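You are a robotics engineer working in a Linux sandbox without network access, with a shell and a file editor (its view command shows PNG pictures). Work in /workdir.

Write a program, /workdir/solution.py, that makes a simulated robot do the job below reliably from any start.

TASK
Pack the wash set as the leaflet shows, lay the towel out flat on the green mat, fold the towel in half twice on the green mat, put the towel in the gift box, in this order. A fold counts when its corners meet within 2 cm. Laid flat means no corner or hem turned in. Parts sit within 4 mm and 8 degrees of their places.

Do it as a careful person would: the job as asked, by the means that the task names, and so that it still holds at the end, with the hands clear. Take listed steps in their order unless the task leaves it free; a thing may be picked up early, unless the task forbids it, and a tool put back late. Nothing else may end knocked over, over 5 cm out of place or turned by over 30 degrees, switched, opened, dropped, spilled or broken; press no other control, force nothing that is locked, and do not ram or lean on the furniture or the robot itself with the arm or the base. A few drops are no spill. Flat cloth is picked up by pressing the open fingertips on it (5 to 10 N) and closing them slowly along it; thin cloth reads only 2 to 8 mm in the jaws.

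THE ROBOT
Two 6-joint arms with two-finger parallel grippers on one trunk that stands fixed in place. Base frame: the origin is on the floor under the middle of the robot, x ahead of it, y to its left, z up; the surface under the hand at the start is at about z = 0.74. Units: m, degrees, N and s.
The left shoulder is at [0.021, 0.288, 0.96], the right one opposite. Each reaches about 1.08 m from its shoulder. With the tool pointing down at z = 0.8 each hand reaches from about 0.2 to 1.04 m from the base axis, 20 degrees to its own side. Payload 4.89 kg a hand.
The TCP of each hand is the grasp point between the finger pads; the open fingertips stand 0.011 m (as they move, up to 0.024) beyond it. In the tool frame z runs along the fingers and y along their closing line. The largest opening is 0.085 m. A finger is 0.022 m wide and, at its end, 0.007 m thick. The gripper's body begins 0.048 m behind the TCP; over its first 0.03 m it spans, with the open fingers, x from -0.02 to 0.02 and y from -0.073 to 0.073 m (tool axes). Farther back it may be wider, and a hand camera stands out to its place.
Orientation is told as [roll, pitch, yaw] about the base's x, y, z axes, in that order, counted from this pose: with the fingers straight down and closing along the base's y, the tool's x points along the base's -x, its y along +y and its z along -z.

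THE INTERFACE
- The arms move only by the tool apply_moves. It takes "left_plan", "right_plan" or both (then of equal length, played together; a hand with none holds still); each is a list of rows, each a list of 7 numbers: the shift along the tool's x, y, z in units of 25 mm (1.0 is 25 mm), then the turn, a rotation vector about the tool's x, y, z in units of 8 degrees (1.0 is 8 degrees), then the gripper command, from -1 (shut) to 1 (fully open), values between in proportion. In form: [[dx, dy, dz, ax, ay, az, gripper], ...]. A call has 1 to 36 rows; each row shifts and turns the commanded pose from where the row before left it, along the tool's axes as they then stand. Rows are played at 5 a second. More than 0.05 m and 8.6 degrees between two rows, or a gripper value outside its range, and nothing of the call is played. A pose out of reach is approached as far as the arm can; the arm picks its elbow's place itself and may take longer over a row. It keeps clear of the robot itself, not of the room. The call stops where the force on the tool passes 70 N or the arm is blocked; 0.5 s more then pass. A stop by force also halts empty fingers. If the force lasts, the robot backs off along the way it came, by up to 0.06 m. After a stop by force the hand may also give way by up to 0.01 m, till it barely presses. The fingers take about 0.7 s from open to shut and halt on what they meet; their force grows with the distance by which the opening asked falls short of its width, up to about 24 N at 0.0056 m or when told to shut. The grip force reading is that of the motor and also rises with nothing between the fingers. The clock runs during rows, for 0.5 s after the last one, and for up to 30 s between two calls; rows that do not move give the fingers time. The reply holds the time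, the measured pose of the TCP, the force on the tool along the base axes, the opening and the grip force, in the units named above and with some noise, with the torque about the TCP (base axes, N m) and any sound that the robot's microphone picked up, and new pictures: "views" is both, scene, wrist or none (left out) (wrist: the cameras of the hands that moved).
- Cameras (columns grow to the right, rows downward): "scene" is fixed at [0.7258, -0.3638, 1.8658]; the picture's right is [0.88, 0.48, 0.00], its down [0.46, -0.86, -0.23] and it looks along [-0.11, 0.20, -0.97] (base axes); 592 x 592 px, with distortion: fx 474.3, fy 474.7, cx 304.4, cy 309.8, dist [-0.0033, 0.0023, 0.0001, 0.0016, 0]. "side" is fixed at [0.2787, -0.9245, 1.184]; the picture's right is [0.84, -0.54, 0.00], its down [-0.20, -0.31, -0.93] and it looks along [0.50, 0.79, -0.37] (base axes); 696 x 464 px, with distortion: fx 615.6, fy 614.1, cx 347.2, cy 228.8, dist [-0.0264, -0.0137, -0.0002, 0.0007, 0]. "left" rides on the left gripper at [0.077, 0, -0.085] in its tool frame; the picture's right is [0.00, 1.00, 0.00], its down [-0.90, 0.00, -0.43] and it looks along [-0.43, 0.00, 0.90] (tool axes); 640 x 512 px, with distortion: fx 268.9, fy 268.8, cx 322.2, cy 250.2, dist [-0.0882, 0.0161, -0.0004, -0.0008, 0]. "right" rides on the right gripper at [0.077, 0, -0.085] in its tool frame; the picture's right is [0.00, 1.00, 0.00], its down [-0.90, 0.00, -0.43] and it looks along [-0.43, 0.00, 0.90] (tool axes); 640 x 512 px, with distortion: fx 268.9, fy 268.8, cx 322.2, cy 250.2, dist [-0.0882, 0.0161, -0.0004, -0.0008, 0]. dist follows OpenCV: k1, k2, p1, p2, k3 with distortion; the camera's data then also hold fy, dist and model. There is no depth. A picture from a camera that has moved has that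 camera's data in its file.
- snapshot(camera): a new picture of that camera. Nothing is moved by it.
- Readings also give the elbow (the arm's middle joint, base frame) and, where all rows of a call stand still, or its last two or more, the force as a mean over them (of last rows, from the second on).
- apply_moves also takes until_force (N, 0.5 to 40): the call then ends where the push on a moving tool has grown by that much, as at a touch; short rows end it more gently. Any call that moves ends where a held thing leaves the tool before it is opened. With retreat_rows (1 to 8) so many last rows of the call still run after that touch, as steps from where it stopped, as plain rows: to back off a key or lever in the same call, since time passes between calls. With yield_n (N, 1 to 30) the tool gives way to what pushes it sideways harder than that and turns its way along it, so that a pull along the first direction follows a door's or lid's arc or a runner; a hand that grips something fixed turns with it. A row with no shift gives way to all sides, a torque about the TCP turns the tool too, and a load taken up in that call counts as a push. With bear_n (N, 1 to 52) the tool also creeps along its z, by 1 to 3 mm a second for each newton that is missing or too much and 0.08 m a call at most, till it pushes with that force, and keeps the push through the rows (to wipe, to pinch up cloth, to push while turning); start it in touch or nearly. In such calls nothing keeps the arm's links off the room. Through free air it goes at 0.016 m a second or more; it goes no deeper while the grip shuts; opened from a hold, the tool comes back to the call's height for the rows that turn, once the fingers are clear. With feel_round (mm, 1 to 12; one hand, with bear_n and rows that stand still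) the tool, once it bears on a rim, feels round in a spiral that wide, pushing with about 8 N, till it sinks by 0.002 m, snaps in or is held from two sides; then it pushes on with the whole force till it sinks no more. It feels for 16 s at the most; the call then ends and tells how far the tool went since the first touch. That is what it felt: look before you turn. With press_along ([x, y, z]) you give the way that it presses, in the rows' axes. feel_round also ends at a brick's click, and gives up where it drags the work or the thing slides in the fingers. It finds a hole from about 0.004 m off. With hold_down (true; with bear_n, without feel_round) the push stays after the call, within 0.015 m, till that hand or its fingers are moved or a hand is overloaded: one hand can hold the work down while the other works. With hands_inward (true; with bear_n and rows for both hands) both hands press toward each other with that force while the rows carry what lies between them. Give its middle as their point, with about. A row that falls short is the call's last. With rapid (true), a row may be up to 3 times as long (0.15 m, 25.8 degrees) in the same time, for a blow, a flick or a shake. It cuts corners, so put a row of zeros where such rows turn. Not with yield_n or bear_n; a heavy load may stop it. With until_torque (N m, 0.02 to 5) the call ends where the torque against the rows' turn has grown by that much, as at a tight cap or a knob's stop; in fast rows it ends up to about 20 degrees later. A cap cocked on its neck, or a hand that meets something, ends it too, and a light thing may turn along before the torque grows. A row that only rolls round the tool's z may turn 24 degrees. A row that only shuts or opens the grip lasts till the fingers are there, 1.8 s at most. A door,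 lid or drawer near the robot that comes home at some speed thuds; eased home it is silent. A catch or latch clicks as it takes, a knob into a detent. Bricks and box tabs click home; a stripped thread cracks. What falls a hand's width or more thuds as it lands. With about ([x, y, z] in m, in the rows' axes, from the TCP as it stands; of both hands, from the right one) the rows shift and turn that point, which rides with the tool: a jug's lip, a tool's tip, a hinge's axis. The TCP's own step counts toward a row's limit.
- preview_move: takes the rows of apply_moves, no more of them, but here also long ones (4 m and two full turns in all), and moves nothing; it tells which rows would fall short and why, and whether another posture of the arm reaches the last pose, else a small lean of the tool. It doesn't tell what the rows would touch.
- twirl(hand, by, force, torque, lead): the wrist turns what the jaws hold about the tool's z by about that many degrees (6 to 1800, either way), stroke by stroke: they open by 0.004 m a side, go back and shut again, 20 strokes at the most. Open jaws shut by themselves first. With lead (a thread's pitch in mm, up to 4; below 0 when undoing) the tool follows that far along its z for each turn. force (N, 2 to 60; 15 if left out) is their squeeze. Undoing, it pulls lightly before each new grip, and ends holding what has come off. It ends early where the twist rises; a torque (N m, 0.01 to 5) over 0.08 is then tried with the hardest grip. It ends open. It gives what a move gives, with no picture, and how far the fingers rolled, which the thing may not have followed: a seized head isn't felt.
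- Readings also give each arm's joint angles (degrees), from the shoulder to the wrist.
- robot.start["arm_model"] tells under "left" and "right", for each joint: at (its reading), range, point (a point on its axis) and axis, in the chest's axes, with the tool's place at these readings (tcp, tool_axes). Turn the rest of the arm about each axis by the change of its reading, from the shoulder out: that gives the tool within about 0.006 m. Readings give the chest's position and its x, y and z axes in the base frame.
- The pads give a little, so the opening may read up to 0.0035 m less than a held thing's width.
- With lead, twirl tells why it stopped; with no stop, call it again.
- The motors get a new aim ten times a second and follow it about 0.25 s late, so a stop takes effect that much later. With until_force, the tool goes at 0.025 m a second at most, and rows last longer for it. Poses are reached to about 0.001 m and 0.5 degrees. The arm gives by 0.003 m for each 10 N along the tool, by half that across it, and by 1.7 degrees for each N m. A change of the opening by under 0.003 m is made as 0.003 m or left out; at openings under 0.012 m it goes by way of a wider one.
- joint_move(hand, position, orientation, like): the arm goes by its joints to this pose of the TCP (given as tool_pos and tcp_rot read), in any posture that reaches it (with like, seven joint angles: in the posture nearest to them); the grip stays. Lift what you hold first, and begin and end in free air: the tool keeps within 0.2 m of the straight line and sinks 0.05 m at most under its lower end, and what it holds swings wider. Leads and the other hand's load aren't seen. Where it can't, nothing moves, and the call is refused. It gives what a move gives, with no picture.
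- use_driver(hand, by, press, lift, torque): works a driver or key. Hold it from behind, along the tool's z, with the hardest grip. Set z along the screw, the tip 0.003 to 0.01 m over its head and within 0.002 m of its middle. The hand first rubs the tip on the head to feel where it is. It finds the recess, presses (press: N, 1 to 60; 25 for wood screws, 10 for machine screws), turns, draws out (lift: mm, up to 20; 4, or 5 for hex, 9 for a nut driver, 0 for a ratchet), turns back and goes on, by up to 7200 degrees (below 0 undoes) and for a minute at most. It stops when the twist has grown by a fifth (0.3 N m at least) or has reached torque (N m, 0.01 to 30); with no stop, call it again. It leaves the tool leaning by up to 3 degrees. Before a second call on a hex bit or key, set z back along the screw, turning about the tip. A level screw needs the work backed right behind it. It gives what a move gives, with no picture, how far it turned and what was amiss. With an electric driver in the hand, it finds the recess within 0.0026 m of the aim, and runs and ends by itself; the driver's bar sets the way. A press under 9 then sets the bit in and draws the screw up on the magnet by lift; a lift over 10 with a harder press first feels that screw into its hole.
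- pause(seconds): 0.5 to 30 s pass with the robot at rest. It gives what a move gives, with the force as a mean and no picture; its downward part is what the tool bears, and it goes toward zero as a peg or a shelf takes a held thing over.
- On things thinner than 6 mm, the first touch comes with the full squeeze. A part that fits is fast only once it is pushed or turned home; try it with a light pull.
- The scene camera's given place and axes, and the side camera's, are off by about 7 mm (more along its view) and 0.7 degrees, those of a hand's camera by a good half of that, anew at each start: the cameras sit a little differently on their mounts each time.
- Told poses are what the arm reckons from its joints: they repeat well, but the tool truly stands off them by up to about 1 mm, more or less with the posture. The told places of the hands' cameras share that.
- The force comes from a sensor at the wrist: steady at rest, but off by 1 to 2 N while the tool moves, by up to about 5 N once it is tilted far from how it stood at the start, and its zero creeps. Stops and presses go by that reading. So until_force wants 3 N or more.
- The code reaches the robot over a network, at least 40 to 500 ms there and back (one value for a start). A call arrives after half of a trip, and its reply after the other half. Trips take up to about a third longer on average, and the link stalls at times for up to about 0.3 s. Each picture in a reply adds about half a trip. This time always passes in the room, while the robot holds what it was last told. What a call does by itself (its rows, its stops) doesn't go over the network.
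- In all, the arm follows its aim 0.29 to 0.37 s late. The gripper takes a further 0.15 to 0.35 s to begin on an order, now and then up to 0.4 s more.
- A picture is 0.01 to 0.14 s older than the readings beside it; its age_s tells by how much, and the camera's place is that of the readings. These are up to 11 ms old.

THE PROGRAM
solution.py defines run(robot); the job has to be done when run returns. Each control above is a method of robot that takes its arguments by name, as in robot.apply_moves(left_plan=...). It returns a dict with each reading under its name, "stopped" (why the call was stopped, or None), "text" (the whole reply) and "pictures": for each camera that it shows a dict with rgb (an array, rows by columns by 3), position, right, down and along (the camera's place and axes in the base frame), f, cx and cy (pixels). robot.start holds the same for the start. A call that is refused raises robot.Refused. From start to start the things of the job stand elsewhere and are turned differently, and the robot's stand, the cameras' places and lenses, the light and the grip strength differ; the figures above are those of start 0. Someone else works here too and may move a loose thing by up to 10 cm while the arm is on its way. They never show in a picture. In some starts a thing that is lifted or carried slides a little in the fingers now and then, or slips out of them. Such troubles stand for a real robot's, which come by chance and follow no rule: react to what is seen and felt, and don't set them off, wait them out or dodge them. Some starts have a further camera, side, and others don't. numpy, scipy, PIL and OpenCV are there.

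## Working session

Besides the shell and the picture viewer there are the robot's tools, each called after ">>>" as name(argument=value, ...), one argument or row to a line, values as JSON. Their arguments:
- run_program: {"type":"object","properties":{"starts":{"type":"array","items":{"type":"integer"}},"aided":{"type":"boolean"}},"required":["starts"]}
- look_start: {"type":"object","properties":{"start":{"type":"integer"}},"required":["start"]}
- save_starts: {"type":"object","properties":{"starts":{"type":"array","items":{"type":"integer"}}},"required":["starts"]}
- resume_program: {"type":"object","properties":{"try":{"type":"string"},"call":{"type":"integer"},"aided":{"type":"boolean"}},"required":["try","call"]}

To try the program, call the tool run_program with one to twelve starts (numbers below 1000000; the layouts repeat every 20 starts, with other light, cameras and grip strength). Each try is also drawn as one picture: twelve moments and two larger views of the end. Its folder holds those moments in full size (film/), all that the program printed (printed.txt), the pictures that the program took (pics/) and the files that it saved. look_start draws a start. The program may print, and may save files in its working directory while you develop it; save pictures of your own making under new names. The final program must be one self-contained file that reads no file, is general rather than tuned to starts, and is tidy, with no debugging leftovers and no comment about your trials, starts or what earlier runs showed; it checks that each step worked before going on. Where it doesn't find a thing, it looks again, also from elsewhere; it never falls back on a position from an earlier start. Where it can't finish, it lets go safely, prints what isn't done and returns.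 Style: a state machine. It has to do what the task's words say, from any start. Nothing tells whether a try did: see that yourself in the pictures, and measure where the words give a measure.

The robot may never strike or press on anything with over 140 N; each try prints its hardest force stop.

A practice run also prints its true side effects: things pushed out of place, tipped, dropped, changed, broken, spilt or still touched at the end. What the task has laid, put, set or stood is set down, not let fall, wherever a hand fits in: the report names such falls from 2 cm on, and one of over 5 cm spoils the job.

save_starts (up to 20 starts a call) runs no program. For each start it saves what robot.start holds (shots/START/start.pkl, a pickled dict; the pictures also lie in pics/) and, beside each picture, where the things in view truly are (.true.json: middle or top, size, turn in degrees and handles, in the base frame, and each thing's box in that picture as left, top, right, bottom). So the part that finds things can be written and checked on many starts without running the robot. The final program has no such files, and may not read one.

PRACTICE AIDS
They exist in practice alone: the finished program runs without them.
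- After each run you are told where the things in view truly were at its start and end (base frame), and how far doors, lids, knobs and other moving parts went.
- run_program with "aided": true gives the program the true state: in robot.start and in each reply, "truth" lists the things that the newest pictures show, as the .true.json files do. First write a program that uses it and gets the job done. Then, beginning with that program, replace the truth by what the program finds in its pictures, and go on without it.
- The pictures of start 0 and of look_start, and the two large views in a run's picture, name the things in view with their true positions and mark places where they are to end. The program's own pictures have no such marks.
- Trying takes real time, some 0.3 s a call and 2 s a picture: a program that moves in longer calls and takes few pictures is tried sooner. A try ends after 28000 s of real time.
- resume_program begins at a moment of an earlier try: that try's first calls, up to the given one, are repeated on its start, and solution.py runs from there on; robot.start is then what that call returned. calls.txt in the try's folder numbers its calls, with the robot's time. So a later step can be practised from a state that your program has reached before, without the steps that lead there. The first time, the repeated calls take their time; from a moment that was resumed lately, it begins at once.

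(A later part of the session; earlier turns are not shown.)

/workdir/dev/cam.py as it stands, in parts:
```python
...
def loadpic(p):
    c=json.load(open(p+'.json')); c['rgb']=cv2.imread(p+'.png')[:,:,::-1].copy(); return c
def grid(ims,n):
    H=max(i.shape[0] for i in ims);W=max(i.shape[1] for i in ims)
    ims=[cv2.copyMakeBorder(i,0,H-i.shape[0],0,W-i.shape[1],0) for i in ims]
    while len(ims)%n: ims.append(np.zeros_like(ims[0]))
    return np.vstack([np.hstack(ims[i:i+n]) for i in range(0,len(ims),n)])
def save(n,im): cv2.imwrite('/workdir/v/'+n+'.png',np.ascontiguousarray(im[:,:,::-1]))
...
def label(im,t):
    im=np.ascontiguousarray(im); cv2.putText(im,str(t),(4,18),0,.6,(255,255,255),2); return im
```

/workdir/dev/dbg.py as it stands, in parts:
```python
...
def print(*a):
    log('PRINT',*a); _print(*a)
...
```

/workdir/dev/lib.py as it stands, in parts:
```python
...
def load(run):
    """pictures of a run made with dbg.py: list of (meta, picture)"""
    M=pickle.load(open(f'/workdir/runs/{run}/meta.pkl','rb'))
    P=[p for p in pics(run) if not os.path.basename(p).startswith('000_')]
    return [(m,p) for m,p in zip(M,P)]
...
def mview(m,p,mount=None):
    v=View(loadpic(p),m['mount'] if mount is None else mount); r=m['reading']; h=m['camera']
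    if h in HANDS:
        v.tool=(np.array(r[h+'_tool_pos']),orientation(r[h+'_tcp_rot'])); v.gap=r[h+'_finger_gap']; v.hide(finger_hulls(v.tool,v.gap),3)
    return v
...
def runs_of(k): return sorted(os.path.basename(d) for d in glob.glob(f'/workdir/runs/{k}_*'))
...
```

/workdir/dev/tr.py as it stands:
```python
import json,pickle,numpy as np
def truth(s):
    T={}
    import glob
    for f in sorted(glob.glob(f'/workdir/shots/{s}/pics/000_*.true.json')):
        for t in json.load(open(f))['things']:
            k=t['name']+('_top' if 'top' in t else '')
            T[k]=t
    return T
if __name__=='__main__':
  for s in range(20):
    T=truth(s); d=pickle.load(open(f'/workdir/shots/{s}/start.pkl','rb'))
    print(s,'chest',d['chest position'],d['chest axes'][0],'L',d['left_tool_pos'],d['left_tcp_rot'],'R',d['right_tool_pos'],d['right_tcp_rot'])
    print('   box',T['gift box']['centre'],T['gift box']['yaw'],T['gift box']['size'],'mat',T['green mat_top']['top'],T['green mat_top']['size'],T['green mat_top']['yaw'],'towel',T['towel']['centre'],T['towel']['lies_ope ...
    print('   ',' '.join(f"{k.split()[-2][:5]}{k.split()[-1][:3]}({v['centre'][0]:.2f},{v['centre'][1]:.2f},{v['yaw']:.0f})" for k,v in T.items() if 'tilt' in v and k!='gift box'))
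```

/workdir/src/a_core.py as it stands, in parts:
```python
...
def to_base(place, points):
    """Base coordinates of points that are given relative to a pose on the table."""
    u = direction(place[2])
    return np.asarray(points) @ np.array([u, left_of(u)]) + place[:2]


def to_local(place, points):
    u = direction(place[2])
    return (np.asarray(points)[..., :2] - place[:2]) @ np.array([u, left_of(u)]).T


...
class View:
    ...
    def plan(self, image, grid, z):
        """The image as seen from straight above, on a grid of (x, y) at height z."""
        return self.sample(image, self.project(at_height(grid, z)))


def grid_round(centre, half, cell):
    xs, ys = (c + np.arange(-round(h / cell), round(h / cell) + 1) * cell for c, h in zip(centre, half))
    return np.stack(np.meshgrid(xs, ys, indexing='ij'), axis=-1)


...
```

>>> run_program(
  starts=[0,1,2,5,6,11,12,13,16,19],
  aided=true,
)

```text
start 0: the program ran to its end; ended at 293 s after 102 calls; force stops 0; side effects: none; picture: runs/013_start0/film.png
truly, at the start (base frame, m): tooth mug middle [0.62, -0.503, 0.785], turned -72.0 degrees; shampoo bottle middle [0.649, -0.417, 0.786], turned 130.0 degrees; shower gel bottle middle [0.771, -0.551, 0.786], turned -139.0 degrees; toothpaste tube middle [0.59, -0.313, 0.793], turned 129.0 degrees; travel toothbrush middle [0.639, -0.353, 0.797], turned -66.0 degrees; guest soap middle [0.636, -0.257, 0.773], turned 0.0 degrees; floss pack middle [0.585, -0.167, 0.769], turned 69.0 degrees; towel middle [0.763, 0.457, 0.759], its own corners [[0.733, 0.541, 0.745], [0.813, 0.446, 0.742], [0.751, 0.326, 0.743], [0.667, 0.498, 0.744]], 35% lying open; green mat top [0.77, 0.105, 0.742], turned -90.0 degrees; gift box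 top [0.825, -0.218, 0.744], turned -90.0 degrees; gift box middle [0.825, -0.28, 0.76], turned -90.0 degrees
truly, at the end (base frame, m): tooth mug middle [0.62, -0.503, 0.785], turned -72.0 degrees; shampoo bottle middle [0.649, -0.417, 0.786], turned 130.0 degrees; shower gel bottle middle [0.771, -0.551, 0.786], turned -139.0 degrees; toothpaste tube middle [0.59, -0.313, 0.793], turned 129.0 degrees; travel toothbrush middle [0.639, -0.353, 0.797], turned -66.0 degrees; guest soap middle [0.636, -0.257, 0.773], turned 0.0 degrees; floss pack middle [0.585, -0.167, 0.769], turned 69.0 degrees; towel middle [0.714, 0.027, 0.755], its own corners [[0.789, -0.03, 0.754], [0.749, -0.034, 0.745], [0.782, -0.047, 0.745], [0.787, -0.043, 0.747]], 26% lying open; green mat top [0.77, 0.105, 0.742], turned -90.0 degrees; gift box top [0.825, -0.218, 0.744], turned -90.0 degrees; gift box middle [0.825, -0.28, 0.76], turned -90.0 degrees
drag spread spread spread spread fold_first draw_near fold_second fold_second _trials

start 1: the program ran to its end; ended at 247 s after 93 calls; force stops 0; side effects: none; picture: runs/013_start1/film.png
truly, at the start (base frame, m): tooth mug middle [0.572, -0.392, 0.785], turned -103.0 degrees; shampoo bottle middle [0.54, -0.22, 0.786], turned 53.0 degrees; shower gel bottle middle [0.577, -0.323, 0.786], turned 8.0 degrees; toothpaste tube middle [0.601, -0.193, 0.793], turned -7.0 degrees; travel toothbrush middle [0.633, -0.353, 0.797], turned -88.0 degrees; guest soap middle [0.609, -0.511, 0.773], turned 16.0 degrees; floss pack middle [0.622, -0.27, 0.769], turned -4.0 degrees; towel middle [0.742, 0.375, 0.758], its own corners [[0.744, 0.464, 0.744], [0.793, 0.35, 0.742], [0.681, 0.243, 0.745], [0.665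, 0.439, 0.744]], 37% lying open; green mat top [0.72, 0.105, 0.742], turned -90.0 degrees; gift box top [0.775, -0.218, 0.744], turned -90.0 degrees; gift box middle [0.775, -0.28, 0.76], turned -90.0 degrees
truly, at the end (base frame, m): tooth mug middle [0.572, -0.392, 0.785], turned -103.0 degrees; shampoo bottle middle [0.54, -0.22, 0.786], turned 53.0 degrees; shower gel bottle middle [0.577, -0.323, 0.786], turned 8.0 degrees; toothpaste tube middle [0.601, -0.193, 0.793], turned -7.0 degrees; travel toothbrush middle [0.633, -0.353, 0.797], turned -88.0 degrees; guest soap middle [0.609, -0.511, 0.773], turned 16.0 degrees; floss pack middle [0.622, -0.27, 0.769], turned -4.0 degrees; towel middle [0.649, 0.052, 0.756], its own corners [[0.711, -0.029, 0.755], [0.701, -0.029, 0.75], [0.699, -0.024, 0.745], [0.72, -0.016, 0.763]], 26% lying open; green mat top [0.72, 0.105, 0.742], turned -90.0 degrees; gift box top [0.775, -0.218, 0.744], turned -90.0 degrees; gift box middle [0.775, -0.28, 0.76], turned -90.0 degrees
drag spread fold_first draw_near fold_second _trials

start 2: the program ran to its end; ended at 273 s after 95 calls; force stops 0; side effects: none; picture: runs/013_start2/film.png
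truly, at the start (base frame, m): tooth mug middle [0.671, -0.368, 0.785], turned 72.0 degrees; shampoo bottle middle [0.669, -0.066, 0.786], turned -80.0 degrees; shower gel bottle middle [0.66, -0.228, 0.786], turned -23.0 degrees; toothpaste tube middle [0.719, -0.14, 0.793], turned 104.0 degrees; travel toothbrush middle [0.694, -0.276, 0.797], turned -84.0 degrees; guest soap middle [0.649, -0.148, 0.773], turned -60.0 degrees; floss pack middle [0.722, -0.214, 0.769], turned -32.0 degrees; towel middle [0.803, 0.422, 0.759], its own corners [[0.814, 0.511, 0.744], [0.844, 0.391, 0.742], [0.729, 0.309, 0.745], [0.732, 0.508, 0.743]], 37% lying open; green mat top [0.82, 0.155, 0.742], turned -90.0 degrees; gift box top [0.875, -0.168, 0.744], turned -90.0 degrees; gift box middle [0.875, -0.23, 0.76], turned -90.0 degrees
truly, at the end (base frame, m): tooth mug middle [0.671, -0.368, 0.785], turned 72.0 degrees; shampoo bottle middle [0.669, -0.066, 0.786], turned -80.0 degrees; shower gel bottle middle [0.66, -0.228, 0.786], turned -23.0 degrees; toothpaste tube middle [0.719, -0.14, 0.793], turned 104.0 degrees; travel toothbrush middle [0.694, -0.276, 0.797], turned -84.0 degrees; guest soap middle [0.649, -0.148, 0.773], turned -60.0 degrees; floss pack middle [0.722, -0.214, 0.769], turned -32.0 degrees; towel middle [0.768, 0.07, 0.759], its own corners [[0.83, -0.013, 0.745], [0.817, -0.005, 0.745], [0.785, 0.015, 0.745], [0.836, -0.006, 0.75]], 25% lying open; green mat top [0.82, 0.155, 0.742], turned -90.0 degrees; gift box top [0.875, -0.168, 0.744], turned -90.0 degrees; gift box middle [0.875, -0.23, 0.76], turned -90.0 degrees
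drag drag spread fold_first draw_near fold_second _trials

start 5: the program ran to its end; ended at 250 s after 94 calls; force stops 0; side effects: none; picture: runs/013_start5/film.png
truly, at the start (base frame, m): tooth mug middle [0.623, -0.402, 0.785], turned -177.0 degrees; shampoo bottle middle [0.664, -0.189, 0.786], turned 11.0 degrees; shower gel bottle middle [0.744, -0.547, 0.786], turned -156.0 degrees; toothpaste tube middle [0.706, -0.131, 0.793], turned -45.0 degrees; travel toothbrush middle [0.686, -0.241, 0.797], turned -74.0 degrees; guest soap middle [0.661, -0.317, 0.773], turned -68.0 degrees; floss pack middle [0.713, -0.413, 0.769], turned -167.0 degrees; towel middle [0.786, 0.403, 0.759], its own corners [[0.785, 0.491, 0.744], [0.837, 0.38, 0.742], [0.737, 0.278, 0.745], [0.708, 0.461, 0.744]], 36% lying open; green mat top [0.82, 0.105, 0.742], turned -90.0 degrees; gift box top [0.875, -0.218, 0.744], turned -90.0 degrees; gift box middle [0.875, -0.28, 0.76], turned -90.0 degrees
truly, at the end (base frame, m): tooth mug middle [0.623, -0.402, 0.785], turned -177.0 degrees; shampoo bottle middle [0.664, -0.189, 0.786], turned 11.0 degrees; shower gel bottle middle [0.744, -0.547, 0.786], turned -156.0 degrees; toothpaste tube middle [0.706, -0.131, 0.793], turned -45.0 degrees; travel toothbrush middle [0.686, -0.241, 0.797], turned -74.0 degrees; guest soap middle [0.661, -0.317, 0.773], turned -68.0 degrees; floss pack middle [0.713, -0.413, 0.769], turned -167.0 degrees; towel middle [0.745, 0.043, 0.76], its own corners [[0.804, -0.046, 0.745], [0.78, -0.054, 0.745], [0.762, 0.008, 0.745], [0.82, -0.023, 0.751]], 25% lying open; green mat top [0.82, 0.105, 0.742], turned -90.0 degrees; gift box top [0.875, -0.218, 0.744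], turned -90.0 degrees; gift box middle [0.875, -0.28, 0.76], turned -90.0 degrees
drag drag spread fold_first draw_near fold_second _trials

start 6: the program ran to its end; ended at 232 s after 80 calls; force stops 0; side effects: ws paste on the floor; picture: runs/013_start6/film.png
truly, at the start (base frame, m): tooth mug middle [0.733, -0.352, 0.785], turned -85.0 degrees; shampoo bottle middle [0.695, -0.163, 0.786], turned 81.0 degrees; shower gel bottle middle [0.674, -0.274, 0.786], turned -60.0 degrees; toothpaste tube middle [0.71, -0.028, 0.793], turned 147.0 degrees; travel toothbrush middle [0.778, -0.254, 0.797], turned -75.0 degrees; guest soap middle [0.717, -0.218, 0.773], turned 161.0 degrees; floss pack middle [0.769, -0.111, 0.769], turned 48.0 degrees; towel middle [0.81, 0.483, 0.758], its own corners [[0.809, 0.573, 0.744], [0.863, 0.461, 0.743], [0.746, 0.35, 0.745], [0.732, 0.545, 0.744]], 37% lying open; green mat top [0.87, 0.205, 0.742], turned -90.0 degrees; gift box top [0.925, -0.118, 0.744], turned -90.0 degrees; gift box middle [0.925, -0.18, 0.76], turned -90.0 degrees
truly, at the end (base frame, m): tooth mug middle [0.733, -0.352, 0.785], turned -85.0 degrees; shampoo bottle middle [0.695, -0.163, 0.786], turned 81.0 degrees; shower gel bottle middle [0.674, -0.274, 0.786], turned -60.0 degrees; toothpaste tube middle [0.475, 0.147, 0.009], turned -166.0 degrees; travel toothbrush middle [0.778, -0.254, 0.797], turned -75.0 degrees; guest soap middle [0.717, -0.218, 0.773], turned 161.0 degrees; floss pack middle [0.769, -0.111, 0.769], turned 48.0 degrees; towel middle [0.831, 0.123, 0.763], its own corners [[0.908, 0.063, 0.745], [0.879, 0.096, 0.744], [0.866, 0.086, 0.745], [0.911, 0.072, 0.767]], 22% lying open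; green mat top [0.87, 0.205, 0.742], turned -90.0 degrees; gift box top [0.925, -0.118, 0.744], turned -90.0 degrees; gift box middle [0.925, -0.18, 0.76], turned -90.0 degrees
drag spread fold_first draw_near fold_second _trials

start 11: the program ran to its end; ended at 265 s after 90 calls; force stops 0; side effects: none; picture: runs/013_start11/film.png
truly, at the start (base frame, m): tooth mug middle [0.809, -0.554, 0.785], turned -83.0 degrees; shampoo bottle middle [0.721, -0.149, 0.787], turned 100.0 degrees; shower gel bottle middle [0.716, -0.397, 0.786], turned -8.0 degrees; toothpaste tube middle [0.692, -0.474, 0.793], turned -76.0 degrees; travel toothbrush middle [0.767, -0.403, 0.797], turned -77.0 degrees; guest soap middle [0.749, -0.299, 0.773], turned 10.0 degrees; floss pack middle [0.694, -0.217, 0.769], turned -75.0 degrees; towel middle [0.841, 0.357, 0.758], its own corners [[0.846, 0.446, 0.744], [0.891, 0.331, 0.743], [0.768, 0.228, 0.745], [0.768, 0.422, 0.744]], 37% lying open; green mat top [0.87, 0.055, 0.742], turned -90.0 degrees; gift box top [0.925, -0.268, 0.744], turned -90.0 degrees; gift box middle [0.925, -0.33, 0.76], turned -90.0 degrees
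truly, at the end (base frame, m): tooth mug middle [0.809, -0.554, 0.785], turned -83.0 degrees; shampoo bottle middle [0.721, -0.149, 0.787], turned 100.0 degrees; shower gel bottle middle [0.716, -0.397, 0.786], turned -8.0 degrees; toothpaste tube middle [0.692, -0.474, 0.793], turned -76.0 degrees; travel toothbrush middle [0.767, -0.403, 0.797], turned -77.0 degrees; guest soap middle [0.749, -0.299, 0.773], turned 10.0 degrees; floss pack middle [0.694, -0.217, 0.769], turned -75.0 degrees; towel middle [0.804, -0.02, 0.757], its own corners [[0.871, -0.103, 0.745], [0.849, -0.088, 0.746], [0.851, -0.074, 0.745], [0.884, -0.084, 0.748]], 26% lying open; green mat top [0.87, 0.055, 0.742], turned -90.0 degrees; gift box top [0.925, -0.268, 0.744], turned -90.0 degrees; gift box middle [0.925, -0.33, 0.76], turned -90.0 degrees
drag spread fold_first draw_near fold_second _trials

start 12: the program ran to its end; ended at 269 s after 90 calls; force stops 0; side effects: none; picture: runs/013_start12/film.png
truly, at the start (base frame, m): tooth mug middle [0.515, -0.485, 0.785], turned 53.0 degrees; shampoo bottle middle [0.541, -0.285, 0.786], turned 13.0 degrees; shower gel bottle middle [0.53, -0.218, 0.786], turned -157.0 degrees; toothpaste tube middle [0.645, -0.541, 0.793], turned -22.0 degrees; travel toothbrush middle [0.561, -0.347, 0.797], turned -106.0 degrees; guest soap middle [0.539, -0.415, 0.773], turned 179.0 degrees; floss pack middle [0.51, -0.347, 0.769], turned -149.0 degrees; towel middle [0.652, 0.308, 0.758], its own corners [[0.646, 0.398, 0.744], [0.705, 0.29, 0.742], [0.589, 0.168, 0.745], [0.57, 0.365, 0.744]], 37% lying open; green mat top [0.67, 0.055, 0.742], turned -90.0 degrees; gift box top [0.725, -0.268, 0.744], turned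 -90.0 degrees; gift box middle [0.725, -0.33, 0.76], turned -90.0 degrees
truly, at the end (base frame, m): tooth mug middle [0.515, -0.485, 0.785], turned 53.0 degrees; shampoo bottle middle [0.541, -0.285, 0.786], turned 13.0 degrees; shower gel bottle middle [0.53, -0.218, 0.786], turned -157.0 degrees; toothpaste tube middle [0.645, -0.541, 0.793], turned -22.0 degrees; travel toothbrush middle [0.561, -0.347, 0.797], turned -106.0 degrees; guest soap middle [0.539, -0.415, 0.773], turned 179.0 degrees; floss pack middle [0.51, -0.347, 0.769], turned -149.0 degrees; towel middle [0.598, -0.034, 0.76], its own corners [[0.658, -0.117, 0.754], [0.639, -0.107, 0.744], [0.665, -0.077, 0.745], [0.665, -0.095, 0.763]], 24% lying open; green mat top [0.67, 0.055, 0.742], turned -90.0 degrees; gift box top [0.725, -0.268, 0.744], turned -90.0 degrees; gift box middle [0.725, -0.33, 0.76], turned -90.0 degrees
drag spread fold_first draw_near fold_second _trials

start 13: the program ran to its end; ended at 244 s after 90 calls; force stops 0; side effects: none; picture: runs/013_start13/film.png
truly, at the start (base frame, m): tooth mug middle [0.645, -0.449, 0.785], turned 163.0 degrees; shampoo bottle middle [0.639, -0.366, 0.786], turned 60.0 degrees; shower gel bottle middle [0.657, -0.193, 0.786], turned 41.0 degrees; toothpaste tube middle [0.593, -0.114, 0.793], turned -73.0 degrees; travel toothbrush middle [0.686, -0.305, 0.797], turned -102.0 degrees; guest soap middle [0.591, -0.187, 0.773], turned -156.0 degrees; floss pack middle [0.597, -0.279, 0.769], turned 142.0 degrees; towel middle [0.709, 0.383, 0.757], its own corners [[0.68, 0.471, 0.745], [0.767, 0.373, 0.743], [0.686, 0.24, 0.745], [0.612, 0.422, 0.744]], 38% lying open; green mat top [0.77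, 0.105, 0.742], turned -90.0 degrees; gift box top [0.825, -0.218, 0.744], turned -90.0 degrees; gift box middle [0.825, -0.28, 0.76], turned -90.0 degrees
truly, at the end (base frame, m): tooth mug middle [0.645, -0.449, 0.785], turned 163.0 degrees; shampoo bottle middle [0.639, -0.366, 0.786], turned 60.0 degrees; shower gel bottle middle [0.657, -0.193, 0.786], turned 41.0 degrees; toothpaste tube middle [0.593, -0.114, 0.793], turned -73.0 degrees; travel toothbrush middle [0.686, -0.305, 0.797], turned -102.0 degrees; guest soap middle [0.591, -0.187, 0.773], turned -156.0 degrees; floss pack middle [0.597, -0.279, 0.769], turned 142.0 degrees; towel middle [0.703, 0.035, 0.759], its own corners [[0.775, -0.03, 0.754], [0.775, -0.024, 0.745], [0.761, -0.013, 0.745], [0.782, -0.01, 0.758]], 24% lying open; green mat top [0.77, 0.105, 0.742], turned -90.0 degrees; gift box top [0.825, -0.218, 0.744], turned -90.0 degrees; gift box middle [0.825, -0.28, 0.76], turned -90.0 degrees
drag spread fold_first draw_near fold_second _trials

start 16: the program ran to its end; ended at 232 s after 90 calls; force stops 0; side effects: none; picture: runs/013_start16/film.png
truly, at the start (base frame, m): tooth mug middle [0.55, -0.498, 0.785], turned 36.0 degrees; shampoo bottle middle [0.576, -0.127, 0.786], turned -149.0 degrees; shower gel bottle middle [0.547, -0.401, 0.786], turned 29.0 degrees; toothpaste tube middle [0.545, -0.267, 0.793], turned 180.0 degrees; travel toothbrush middle [0.485, -0.279, 0.797], turned -78.0 degrees; guest soap middle [0.511, -0.139, 0.773], turned 179.0 degrees; floss pack middle [0.537, -0.203, 0.769], turned 75.0 degrees; towel middle [0.685, 0.378, 0.758], its own corners [[0.651, 0.461, 0.745], [0.74, 0.37, 0.742], [0.677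, 0.244, 0.745], [0.591, 0.413, 0.743]], 36% lying open; green mat top [0.67, 0.105, 0.742], turned -90.0 degrees; gift box top [0.725, -0.218, 0.744], turned -90.0 degrees; gift box middle [0.725, -0.28, 0.76], turned -90.0 degrees
truly, at the end (base frame, m): tooth mug middle [0.55, -0.498, 0.785], turned 36.0 degrees; shampoo bottle middle [0.576, -0.127, 0.786], turned -149.0 degrees; shower gel bottle middle [0.547, -0.401, 0.786], turned 29.0 degrees; toothpaste tube middle [0.545, -0.267, 0.793], turned 180.0 degrees; travel toothbrush middle [0.485, -0.279, 0.797], turned -78.0 degrees; guest soap middle [0.511, -0.139, 0.773], turned 179.0 degrees; floss pack middle [0.537, -0.203, 0.769], turned 75.0 degrees; towel middle [0.588, 0.037, 0.757], its own corners [[0.658, -0.041, 0.748], [0.641, -0.02, 0.745], [0.648, -0.011, 0.745], [0.66, -0.041, 0.758]], 26% lying open; green mat top [0.67, 0.105, 0.742], turned -90.0 degrees; gift box top [0.725, -0.218, 0.744], turned -90.0 degrees; gift box middle [0.725, -0.28, 0.76], turned -90.0 degrees
drag spread fold_first draw_near fold_second _trials

start 19: the program ran to its end; ended at 234 s after 93 calls; force stops 0; side effects: none; picture: runs/013_start19/film.png
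truly, at the start (base frame, m): tooth mug middle [0.656, -0.285, 0.785], turned 76.0 degrees; shampoo bottle middle [0.653, -0.154, 0.786], turned -167.0 degrees; shower gel bottle middle [0.727, -0.462, 0.786], turned 48.0 degrees; toothpaste tube middle [0.727, -0.265, 0.793], turned -98.0 degrees; travel toothbrush middle [0.738, -0.343, 0.797], turned -85.0 degrees; guest soap middle [0.709, -0.4, 0.773], turned 11.0 degrees; floss pack middle [0.715, -0.152, 0.769], turned 22.0 degrees; towel middle [0.875, 0.393, 0.76], its own corners [[0.894, 0.478, 0.744], [0.908, 0.36, 0.742], [0.8, 0.292, 0.745], [0.818, 0.477, 0.743]], 34% lying open; green mat top [0.82, 0.105, 0.742], turned -90.0 degrees; gift box top [0.875, -0.218, 0.744], turned -90.0 degrees
truly, at the end (base frame, m): tooth mug middle [0.656, -0.285, 0.785], turned 76.0 degrees; shampoo bottle middle [0.653, -0.154, 0.786], turned -167.0 degrees; shower gel bottle middle [0.727, -0.462, 0.786], turned 48.0 degrees; toothpaste tube middle [0.727, -0.265, 0.793], turned -98.0 degrees; travel toothbrush middle [0.738, -0.343, 0.797], turned -85.0 degrees; guest soap middle [0.709, -0.4, 0.773], turned 11.0 degrees; floss pack middle [0.715, -0.152, 0.769], turned 22.0 degrees; towel middle [0.755, 0.007, 0.762], its own corners [[0.795, -0.085, 0.745], [0.797, -0.048, 0.745], [0.778, -0.052, 0.745], [0.798, -0.076, 0.75]], 23% lying open; green mat top [0.82, 0.105, 0.742], turned -90.0 degrees; gift box top [0.875, -0.218, 0.744], turned -90.0 degrees; gift box middle [0.875, -0.28, 0.76], turned -90.0 degrees
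drag spread fold_first draw_near fold_second _trials
```

```bash
cd /workdir; cat > dev/wt.py <<'E'
from lib import *
from collections import defaultdict
D=defaultdict(list); rows=[]; N=int(sys.argv[2]) if len(sys.argv)>2 else 8; res=.0022
mm=lambda a:' '.join('%d,%d'%tuple(x) for x in np.round(np.array(a).reshape(-1,2)*1000))
for r in sorted(runs_of(sys.argv[1]),key=lambda r:int(r.split('start')[1])):
    s=int(r.split('start')[1]); mat=np.array([*truth(s%20)['green mat_top']['top'][:2],0]); L=load(r)
    L=[(m,p) for m,p in L if m['tag'].startswith('T') and ':' not in m['tag'] and 'towel' in m['truth'] and m['camera']!='scene']
    ff=[i for i,(m,p) in enumerate(L) if m['tag']=='Tfold_first']
    if not ff: print(s,'no fold'); continue
    C=np.array(L[ff[-1]-1][0]['truth']['towel']['own_corners']); k=np.argsort(C[:,1]); R=sorted(k[:2],key=lambda i:-C[i,0]); Lf=sorted(k[2:],key=lambda i:C[i,0]); order=[*R,*Lf]
    line=f'{s:2d}'; row=[]; prev=None
    for m,p in L[ff[-1]-1:]:
        C=np.array(m['truth']['towel']['own_corners'])[order,:2]; t=m['tag'][1:]
        if t in('fold_first','draw_near'): line+=f' |{t[-5:]} R {mm(C[1]-C[0])} L {mm(C[2]-C[3])}'
        elif t.startswith(('fold_s','trial','pack','check')):
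            o=C[1:]-C[0]; mx=np.linalg.norm(C[:,None]-C[None],axis=-1).max()
            if t.startswith('trial'): D[t].append(f'{s}:[{mm(o-prev)}] {mx*1e3:.0f}')
            else: line+=f' |{t[-6:]} {mm(o)} max {mx*1e3:.0f}'
            prev=o
        v=mview(m,p); cx,cy=(0.055,-0.33) if m['camera']=='right' else (0,0)
        g=to_base(mat,grid_round((cx,cy),(0.2,0.2),res))[::-1,::-1]; im=np.ascontiguousarray(v.plan(v.rgb,g,0.748))
        for c in C: cv2.circle(im,tuple(int(round(x)) for x in (((cx+.2,cy+.2)-to_local(mat,c))/res)[::-1]),2,(255,0,0))
        row.append(label(im,f"{s} {t}"))
    print(line); row=row[:N]; rows+=row+[np.zeros((5,5,3),np.uint8)]*(N-len(row))
for t in sorted(D): print(t,'; '.join(D[t]))
save('a',grid(rows,N*(2 if N<=4 else 1)))
E
python3 dev/wt.py 013
```

```text
 0 |first R 6,2 L 0,-3 |_near R 6,3 L -1,-3 |second 5,3 4,294 4,297 max 297 |second 6,2 2,0 3,12 max 12
 1 |first R 0,0 L 4,-6 |_near R 0,-1 L 4,-5 |second 0,0 -2,-15 -5,-6 max 15
 2 |first R -10,-2 L 8,-10 |_near R -11,-2 L 8,-10 |second -11,-2 -7,-6 -18,-2 max 18
 5 |first R 1,-2 L 3,-8 |_near R 1,-2 L 2,-8 |second 2,-2 1,-8 2,7 max 15
 6 |first R 1,-1 L 6,-8 |_near R -1,-2 L 6,-8 |second -1,-2 -4,-5 -10,7 max 13
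11 |first R 0,-1 L 7,-7 |_near R 0,0 L 7,-7 |second 0,-1 -7,-14 -14,-1 max 16
12 |first R -4,5 L 9,-9 |_near R -3,5 L 6,-8 |second -3,5 -4,-8 -10,12 max 21
13 |first R 0,-3 L 7,-9 |_near R 1,-3 L 6,-9 |second 1,-3 -1,-8 -1,10 max 18
16 |first R -1,-1 L 16,-11 |_near R -2,-1 L 16,-10 |second -1,-2 -8,-10 -20,-4 max 20
19 |first R 1,0 L 0,-6 |_near R 0,0 L 2,-6 |second 0,0 -2,-15 -6,-8 max 15
trial A 0.05 2:[48,3 38,1 39,-10] 55; 5:[-12,-7 -15,-62 -15,-58] 56; 6:[18,19 16,-7 20,-11] 59; 12:[-7,-14 -33,-59 -26,-59] 54; 16:[-25,-13 -10,-30 -11,-33] 32; 19:[-7,15 -7,-7 -6,-10] 36
trial A 0.07 1:[-2,-3 -15,-28 -16,-30] 19; 2:[-3,-3 1,-18 5,-20] 26; 5:[-7,-36 -5,-12 -1,-8] 68; 11:[-15,1 -18,-3 -14,-9] 25; 12:[11,8 0,7 4,9] 41; 13:[-15,-22 -20,-5 -21,-3] 22; 16:[-11,-14 -38,-14 -40,-14] 25; 19:[4,-2 8,-2 12,1] 22
trial B 0.05 0:[23,-12 27,-11 27,-13] 32; 2:[1,-7 -9,-5 -6,-4] 30; 6:[-5,-8 36,-23 42,-21] 43; 11:[6,-4 12,-5 19,0] 35
trial B 0.07 0:[4,-4 9,1 10,2] 40; 2:[-3,-11 22,0 31,15] 36; 5:[37,-8 44,14 51,11] 68; 11:[8,-4 32,-3 41,2] 33; 13:[31,-2 34,-6 30,-5] 31
trial O 0.05 1:[-16,-17 -14,25 -7,30] 40; 5:[-2,-9 17,14 21,17] 42; 12:[-7,-4 24,15 26,15] 37; 13:[-20,5 -8,11 -3,12] 25; 16:[13,18 20,25 24,22] 23
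trial X 0.084 0:[0,1 1,1 1,2] 15; 1:[13,10 32,-1 36,-1] 34; 12:[-20,-25 6,5 6,5] 53; 16:[17,2 46,-1 59,-1] 40; 19:[25,-3 21,-4 23,-3] 37
trial Y 0.084 0:[0,0 -1,0 -1,1] 31; 1:[7,5 11,14 13,15] 23; 6:[1,1 -6,12 -7,11] 48; 11:[-1,-6 1,-4 1,-2] 19; 13:[17,11 9,-9 16,-11] 42; 19:[-3,-6 -3,-5 -3,-4] 21
```

View /workdir/v/a.png

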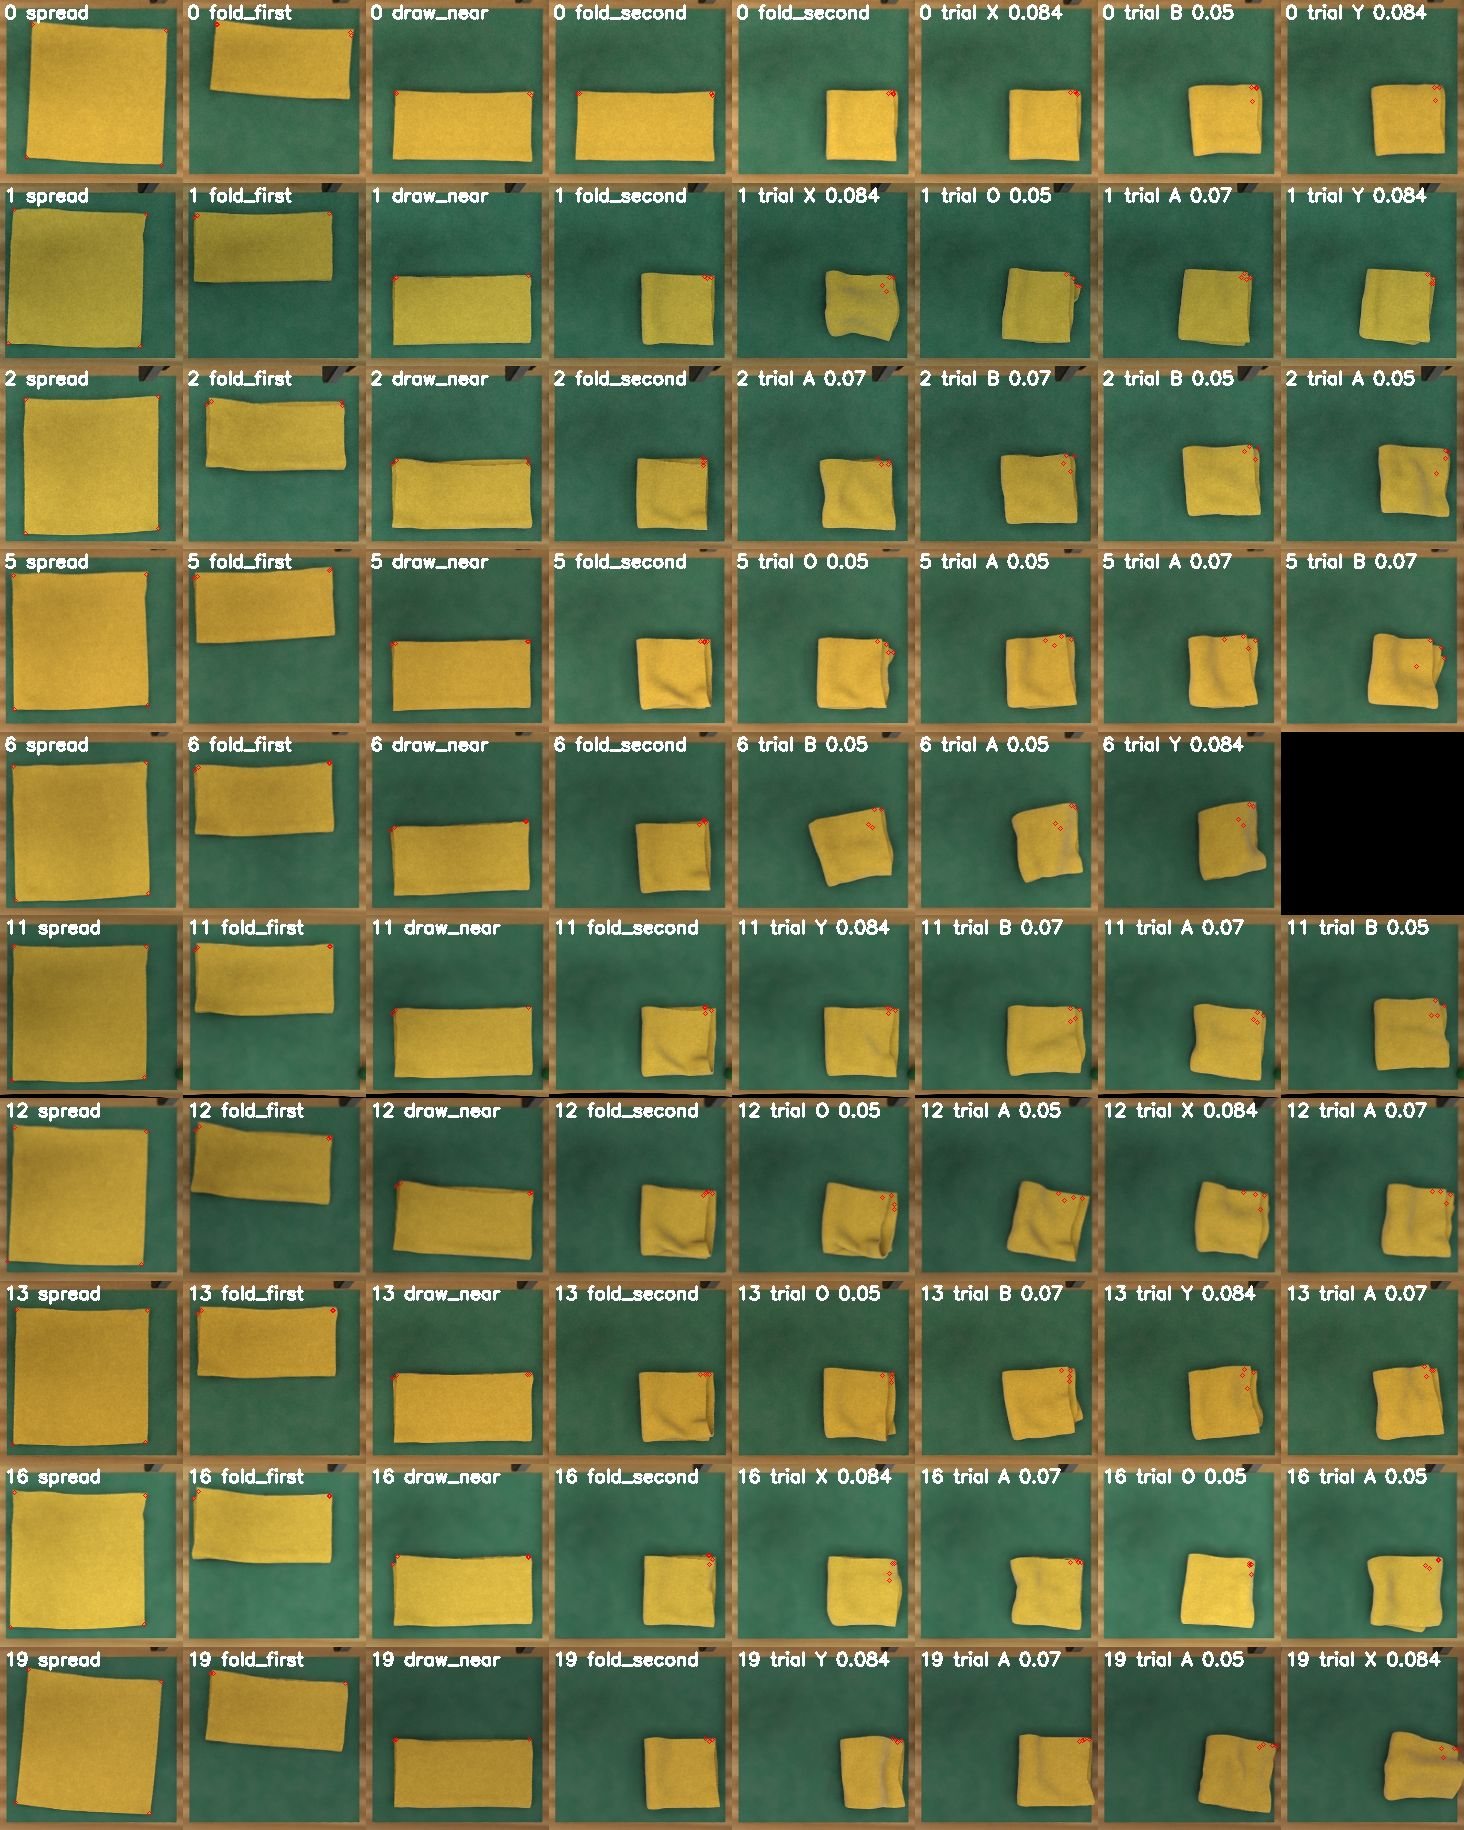

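```bash
cd /workdir; grep -E "STATE|PINCH|left the|outline" runs/013_start0/log.txt | grep -v judge| sed -E 's/gf=[0-9.]*//g; s/outline ([0-9.]+ \[[^]]*\]).*/outline \1/; s/ p=.*gap=/ gap=/' | cut -c1-100 | tr '\n' ';' | sed 's/  */ /g'; echo; for r in runs/013_*; do grep -E "trial [YX]|PINCH" $r/log.txt | grep -A1 "STATE Ttrial" | grep -v "^--" | tr '\n' ' ' | sed "s/STATE Ttrial//g; s/  */ /g; s/^/${r:14} /"; echo; done
cat > dev/t18.py <<'E'
from lib import *
rows=[]
for r in sorted(runs_of(sys.argv[1]),key=lambda r:int(r.split('start')[1])):
    for m,p in load(r):
        if m['tag'].startswith(sys.argv[2]) and ':' in m['tag']: rows.append(label(cv2.resize(loadpic(p)['rgb'],(280,224),interpolation=cv2.INTER_AREA),r[9:]+' '+m['tag'][7:]))
save('a',grid(rows[:int(sys.argv[3])],6))
E
python3 dev/t18.py 013 "Ttrial Y" 18
```

```text
STATE Tafter_packing;STATE Tfind_mat; outline 0.34 [0.137, 0.1409, 0.1558, 0.223];STATE Tdrag; PINCH True [0.004]; outline 0.68 [0.1554, 0.2495, 0.2717, 0.2918];STATE Tspread; PINCH True [0.0068, 0.0079]; outline 0.983 [0.2928, 0.2913, 0.2927, 0.2946];STATE Tspread; PINCH True [0.0072, 0.0079]; outline 0.998 [0.2914, 0.2966, 0.2979, 0.297];STATE Tspread; PINCH True [0.0083, 0.0072]; outline 1.0 [0.294, 0.298, 0.2983, 0.2991];STATE Tspread; PINCH True [0.0072, 0.0065]; outline 1.003 [0.2948, 0.2958, 0.2998, 0.2994];STATE Tfold_first; PINCH True [0.0079, 0.0072]; outline 0.506 [0.15, 0.2977, 0.1507, 0.3013];STATE Tdraw_near; outline 0.496 [0.1505, 0.2982, 0.1485, 0.2998];STATE Tfold_second; [pinch] t=184.9/452 l gap=0.0479 stopped in row 6 (left hand): the held thing left the tool; the ; PINCH False [0.0551]; outline 0.493 [0.149, 0.298, 0.1468, 0.2997];STATE Tfold_second; PINCH True [0.0108]; outline 0.238 [0.1445, 0.1428, 0.1437, 0.1434];STATE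 T_trials;STATE Ttrial X 0.084; [pinch] t=218.9/534 r gap=0.0724 stopped in row 9 (right hand): the held thing left the tool; the; PINCH False [0.0842]; outline 0.239 [0.1428, 0.1444, 0.1442, 0.1435];STATE Ttrial B 0.05; PINCH True [0.018]; outline 0.237 [0.1394, 0.1437, 0.1445, 0.1364];STATE Ttrial Y 0.084; [pinch] t=260.7/640 r gap=0.072 stopped in row 9 (right hand): the held thing left the tool; the ; PINCH False [0.0839]; outline 0.241 [0.138, 0.1468, 0.1426, 0.1405];STATE Ttrial B 0.07; PINCH True [0.0187]; outline 0.239 [0.134, 0.1433, 0.1428, 0.141];
0  X 0.084 PINCH False [0.0842] Y 0.084 PINCH False [0.0839] 
1  X 0.084 PINCH True [0.0185] Y 0.084 PINCH True [0.0164] 
11  Y 0.084 PINCH True [0.0177] 
12  X 0.084 PINCH True [0.0203] 
13  Y 0.084 PINCH True [0.0181] 
16  X 0.084 PINCH True [0.0187] 
19  Y 0.084 PINCH True [0.0188] X 0.084 PINCH True [0.0207] 


6  Y 0.084 PINCH True [0.0216] 
```

View /workdir/v/a.png

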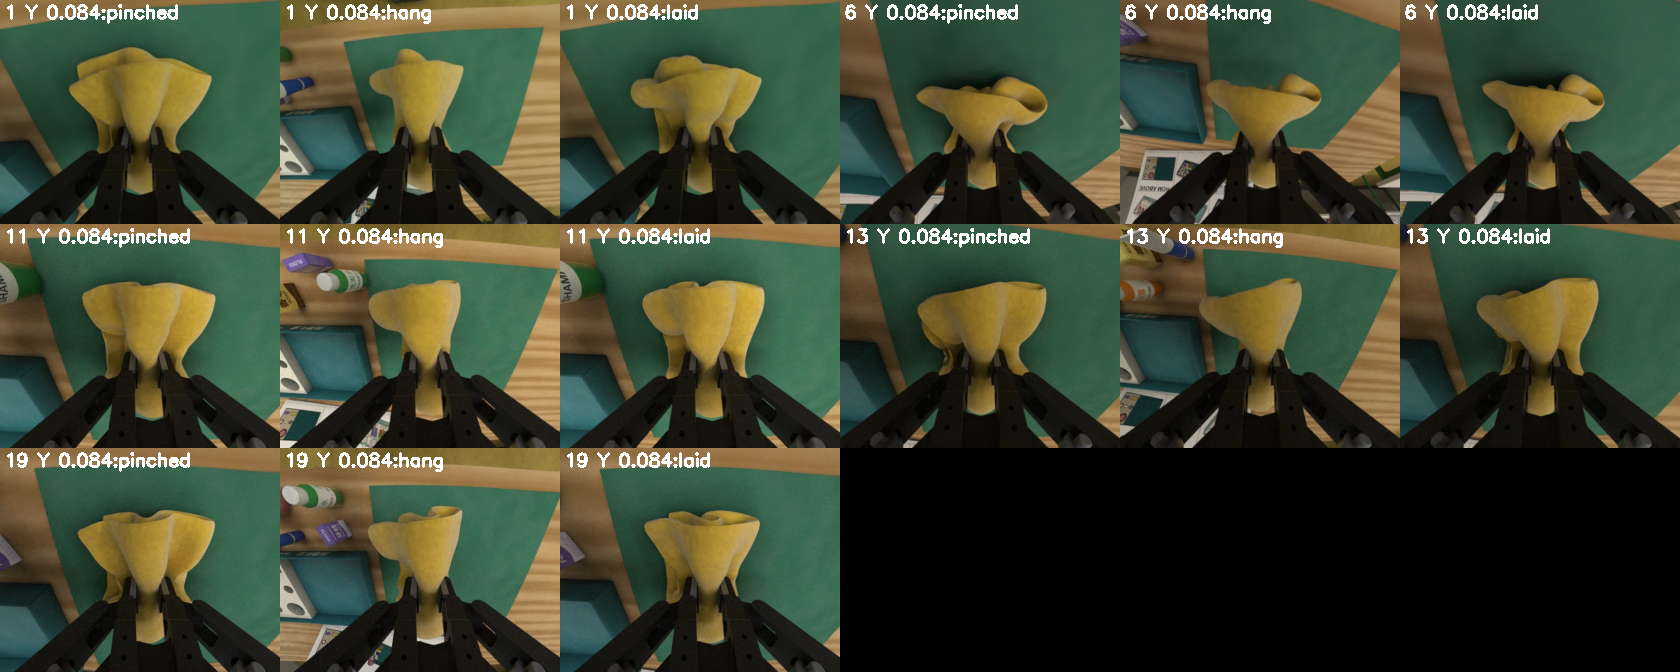

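```bash
cd /workdir; python3 dev/t17.py 013 | sort -k2,3 -s | tr -d ',' | sed 's/edge0/e0/; s/second l/2/; s/first/1/' | cut -c1-150; cat > dev/t19.py <<'E'
from lib import *
for r in sorted(runs_of(sys.argv[1]),key=lambda r:int(r.split('start')[1])):
    s=int(r.split('start')[1]); mat=np.array([*truth(s%20)['green mat_top']['top'][:2],0])
    for m,p in load(r):
        if m['tag']=='Tspread':
            c=to_local(mat,np.array(m['truth']['towel']['own_corners']))*1e3; print(s,np.round([*c.mean(0),*c.min(0),*c.max(0)]).astype(int).tolist(),end='; ')
E
python3 dev/t19.py 013
```

```text
0  1 l e0 [-21 15 0] pin [-3 13 5] held [-2 12 5] end [35 11] | bot [33 14] mv [-14 0] [12 -1] [1 0] gap 0.0072 0.0047 rot [0 0]
1  1 l e0 [-22 14 0] pin [-2 15 3] held [-1 15 3] end [35 16] | bot [32 21] mv [-16 4] [1 0] [-1 1] gap 0.0068 0.0056 rot [0 0]
2  1 l e0 [-20 14 0] pin [-2 12 2] held [-2 13 2] end [35 12] | bot [25 21] mv [-16 4] [3 0] [2 1] gap 0.0072 0.0043 rot [0 0]
5  1 l e0 [-22 14 -1] pin [-3 14 2] held [-1 14 2] end [35 14] | bot [33 21] mv [-13 3] [8 1] [-1 1] gap 0.0059 0.0053 rot [0 0]
6  1 l e0 [-20 13 0] pin [-2 13 2] held [-1 12 2] end [32 13] | bot [26 20] mv [-15 5] [5 -2] [0 1] gap 0.0064 0.004 rot [0 0]
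0  1 r e0 [-22 -14 0] pin [-2 -12 2] held [-1 -12 2] end [42 -13] | bot [35 -15] mv [-16 -4] [4 -1] [1 0] gap 0.0079 0.0061 rot [0 0]
1  1 r e0 [-21 -16 4] pin [-3 -14 7] held [-1 -14 8] end [52 -14] | bot [51 -15] mv [-13 -1] [15 1] [1 0] gap 0.006 0.006 rot [0 0]
2  1 r e0 [-17 -16 7] pin [-1 -13 17] held [-3 -15 16] end [23 -15] | bot [33 -12] mv [-15 -2] [5 2] [0 -1] gap 0.0047 0.0047 rot [-11 -5]
5  1 r e0 [-23 -15 5] pin [-2 -16 6] held [-3 -17 5] end [54 -14] | bot [51 -11] mv [-12 -1] [18 2] [2 -1] gap 0.0063 0.0063 rot [-11 -5]
6  1 r e0 [-18 -14 6] pin [-1 -9 15] held [-7 -13 9] end [38 -13] | bot [34 -11] mv [-7 1] [2 -1] [3 0] gap 0.0044 0.0032 rot [-33 -16]
0  2 e0 [-26 61 7] pin [-31 49 14] held [-31 49 10] end [54 63] | bot [59 63] mv [-13 2] [9 0] [0 0] gap 0.0108 0.0083 rot [0 0]
1  2 e0 [-23 62 6] pin [-35 44 1] held [-33 46 5] end [58 62] | bot [47 66] mv [-20 -1] [5 0] [0 0] gap 0.0081 0.0075 rot [0 0]
2  2 e0 [-22 59 10] pin [-29 45 18] held [-7 52 22] end [46 58] | bot [43 65] mv [-20 3] [2 0] [0 0] gap 0.0112 0.0108 rot [0 0]
5  2 e0 [-23 63 7] pin [-35 48 11] held [-23 56 16] end [47 64] | bot [46 63] mv [-18 -2] [3 1] [1 0] gap 0.0079 0.0079 rot [0 0]
6  2 e0 [-25 61 9] pin [-35 45 13] held [-27 50 18] end [48 63] | bot [50 70] mv [-15 2] [3 1] [0 0] gap 0.0075 0.0072 rot [0 0]
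11 1 l e0 [-23 17 -1] pin [-3 17 2] held [-1 17 2] end [35 17] | bot [27 23] mv [-12 3] [4 1] [0 1] gap 0.0068 0.0043 rot [6 -1]
12 1 l e0 [-22 16 -1] pin [-3 15 3] held [-2 15 4] end [37 11] | bot [28 19] mv [-15 3] [9 0] [0 0] gap 0.0072 0.0045 rot [0 0]
13 1 l e0 [-22 17 -2] pin [-2 12 1] held [-1 12 2] end [37 14] | bot [29 21] mv [-14 4] [5 0] [0 1] gap 0.0055 0.0047 rot [0 0]
16 1 l e0 [-23 15 -2] pin [-2 15 1] held [-1 15 1] end [42 11] | bot [25 22] mv [-18 6] [4 1] [1 0] gap 0.0055 0.0047 rot [0 0]
19 1 l e0 [-19 16 0] pin [-2 13 2] held [-1 12 2] end [29 11] | bot [27 17] mv [-14 2] [4 -1] [2 0] gap 0.0068 0.0044 rot [0 0]
11 1 r e0 [-18 -12 7] pin [-2 -12 7] held [-3 -13 5] end [39 -12] | bot [39 -11] mv [-11 -2] [11 2] [0 0] gap 0.0068 0.0043 rot [-15 -6]
12 1 r e0 [-20 -13 7] pin [-2 -8 19] held [-1 -8 19] end [23 -9] | bot [27 -14] mv [-17 -4] [4 0] [0 0] gap 0.0048 0.0045 rot [0 0]
13 1 r e0 [-19 -14 7] pin [-3 -13 8] held [-3 -12 9] end [49 -16] | bot [47 -13] mv [-15 -3] [14 0] [2 0] gap 0.0068 0.0065 rot [0 0]
16 1 r e0 [-17 -14 7] pin [-1 -4 21] held [0 -4 21] end [46 -13] | bot [47 -12] mv [-9 -2] [8 1] [0 0] gap 0.0073 0.0067 rot [0 0]
19 1 r e0 [-18 -13 5] pin [-2 -10 20] held [-3 -11 20] end [30 -14] | bot [30 -15] mv [-15 -3] [10 0] [-1 1] gap 0.0036 0.0032 rot [-7 -4]
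11 2 e0 [-26 58 9] pin [-32 41 11] held [-25 48 9] end [53 55] | bot [47 66] mv [-19 2] [6 0] [0 0] gap 0.0081 0.0077 rot [0 0]
12 2 e0 [-26 57 9] pin [-33 44 8] held [-24 50 16] end [46 59] | bot [45 64] mv [-18 -1] [4 1] [0 0] gap 0.0077 0.0072 rot [0 0]
13 2 e0 [-24 59 9] pin [-30 48 5] held [-23 51 14] end [45 62] | bot [47 63] mv [-18 0] [6 1] [0 0] gap 0.0076 0.0072 rot [0 0]
16 2 e0 [-22 55 7] pin [-26 44 14] held [-14 43 29] end [60 53] | bot [50 69] mv [-16 1] [6 3] [3 -2] gap 0.0115 0.0105 rot [0 0]
19 2 e0 [-24 63 9] pin [-37 42 5] held [-30 52 12] end [55 65] | bot [44 68] mv [-18 1] [4 1] [-1 1] gap 0.008 0.0076 rot [0 0]
0 [26, 24, -151, -156, 201, 206]; 0 [-5, -29, -167, -191, 157, 132]; 0 [1, 20, -167, -151, 169, 192]; 0 [-7, -12, -162, -165, 148, 143]; 1 [-9, 31, -158, -122, 142, 183]; 2 [-16, -1, -167, -147, 134, 146]; 5 [-2, 24, -153, -124, 146, 172]; 6 [-16, 23, -170, -126, 134, 172]; 11 [-15, 27, -164, -122, 132, 175]; 12 [-15, 30, -165, -121, 136, 184]; 13 [-10, 24, -159, -124, 138, 173]; 16 [-10, 28, -159, -120, 138, 179]; 19 [-7, 6, -165, -154, 151, 167]; 
```

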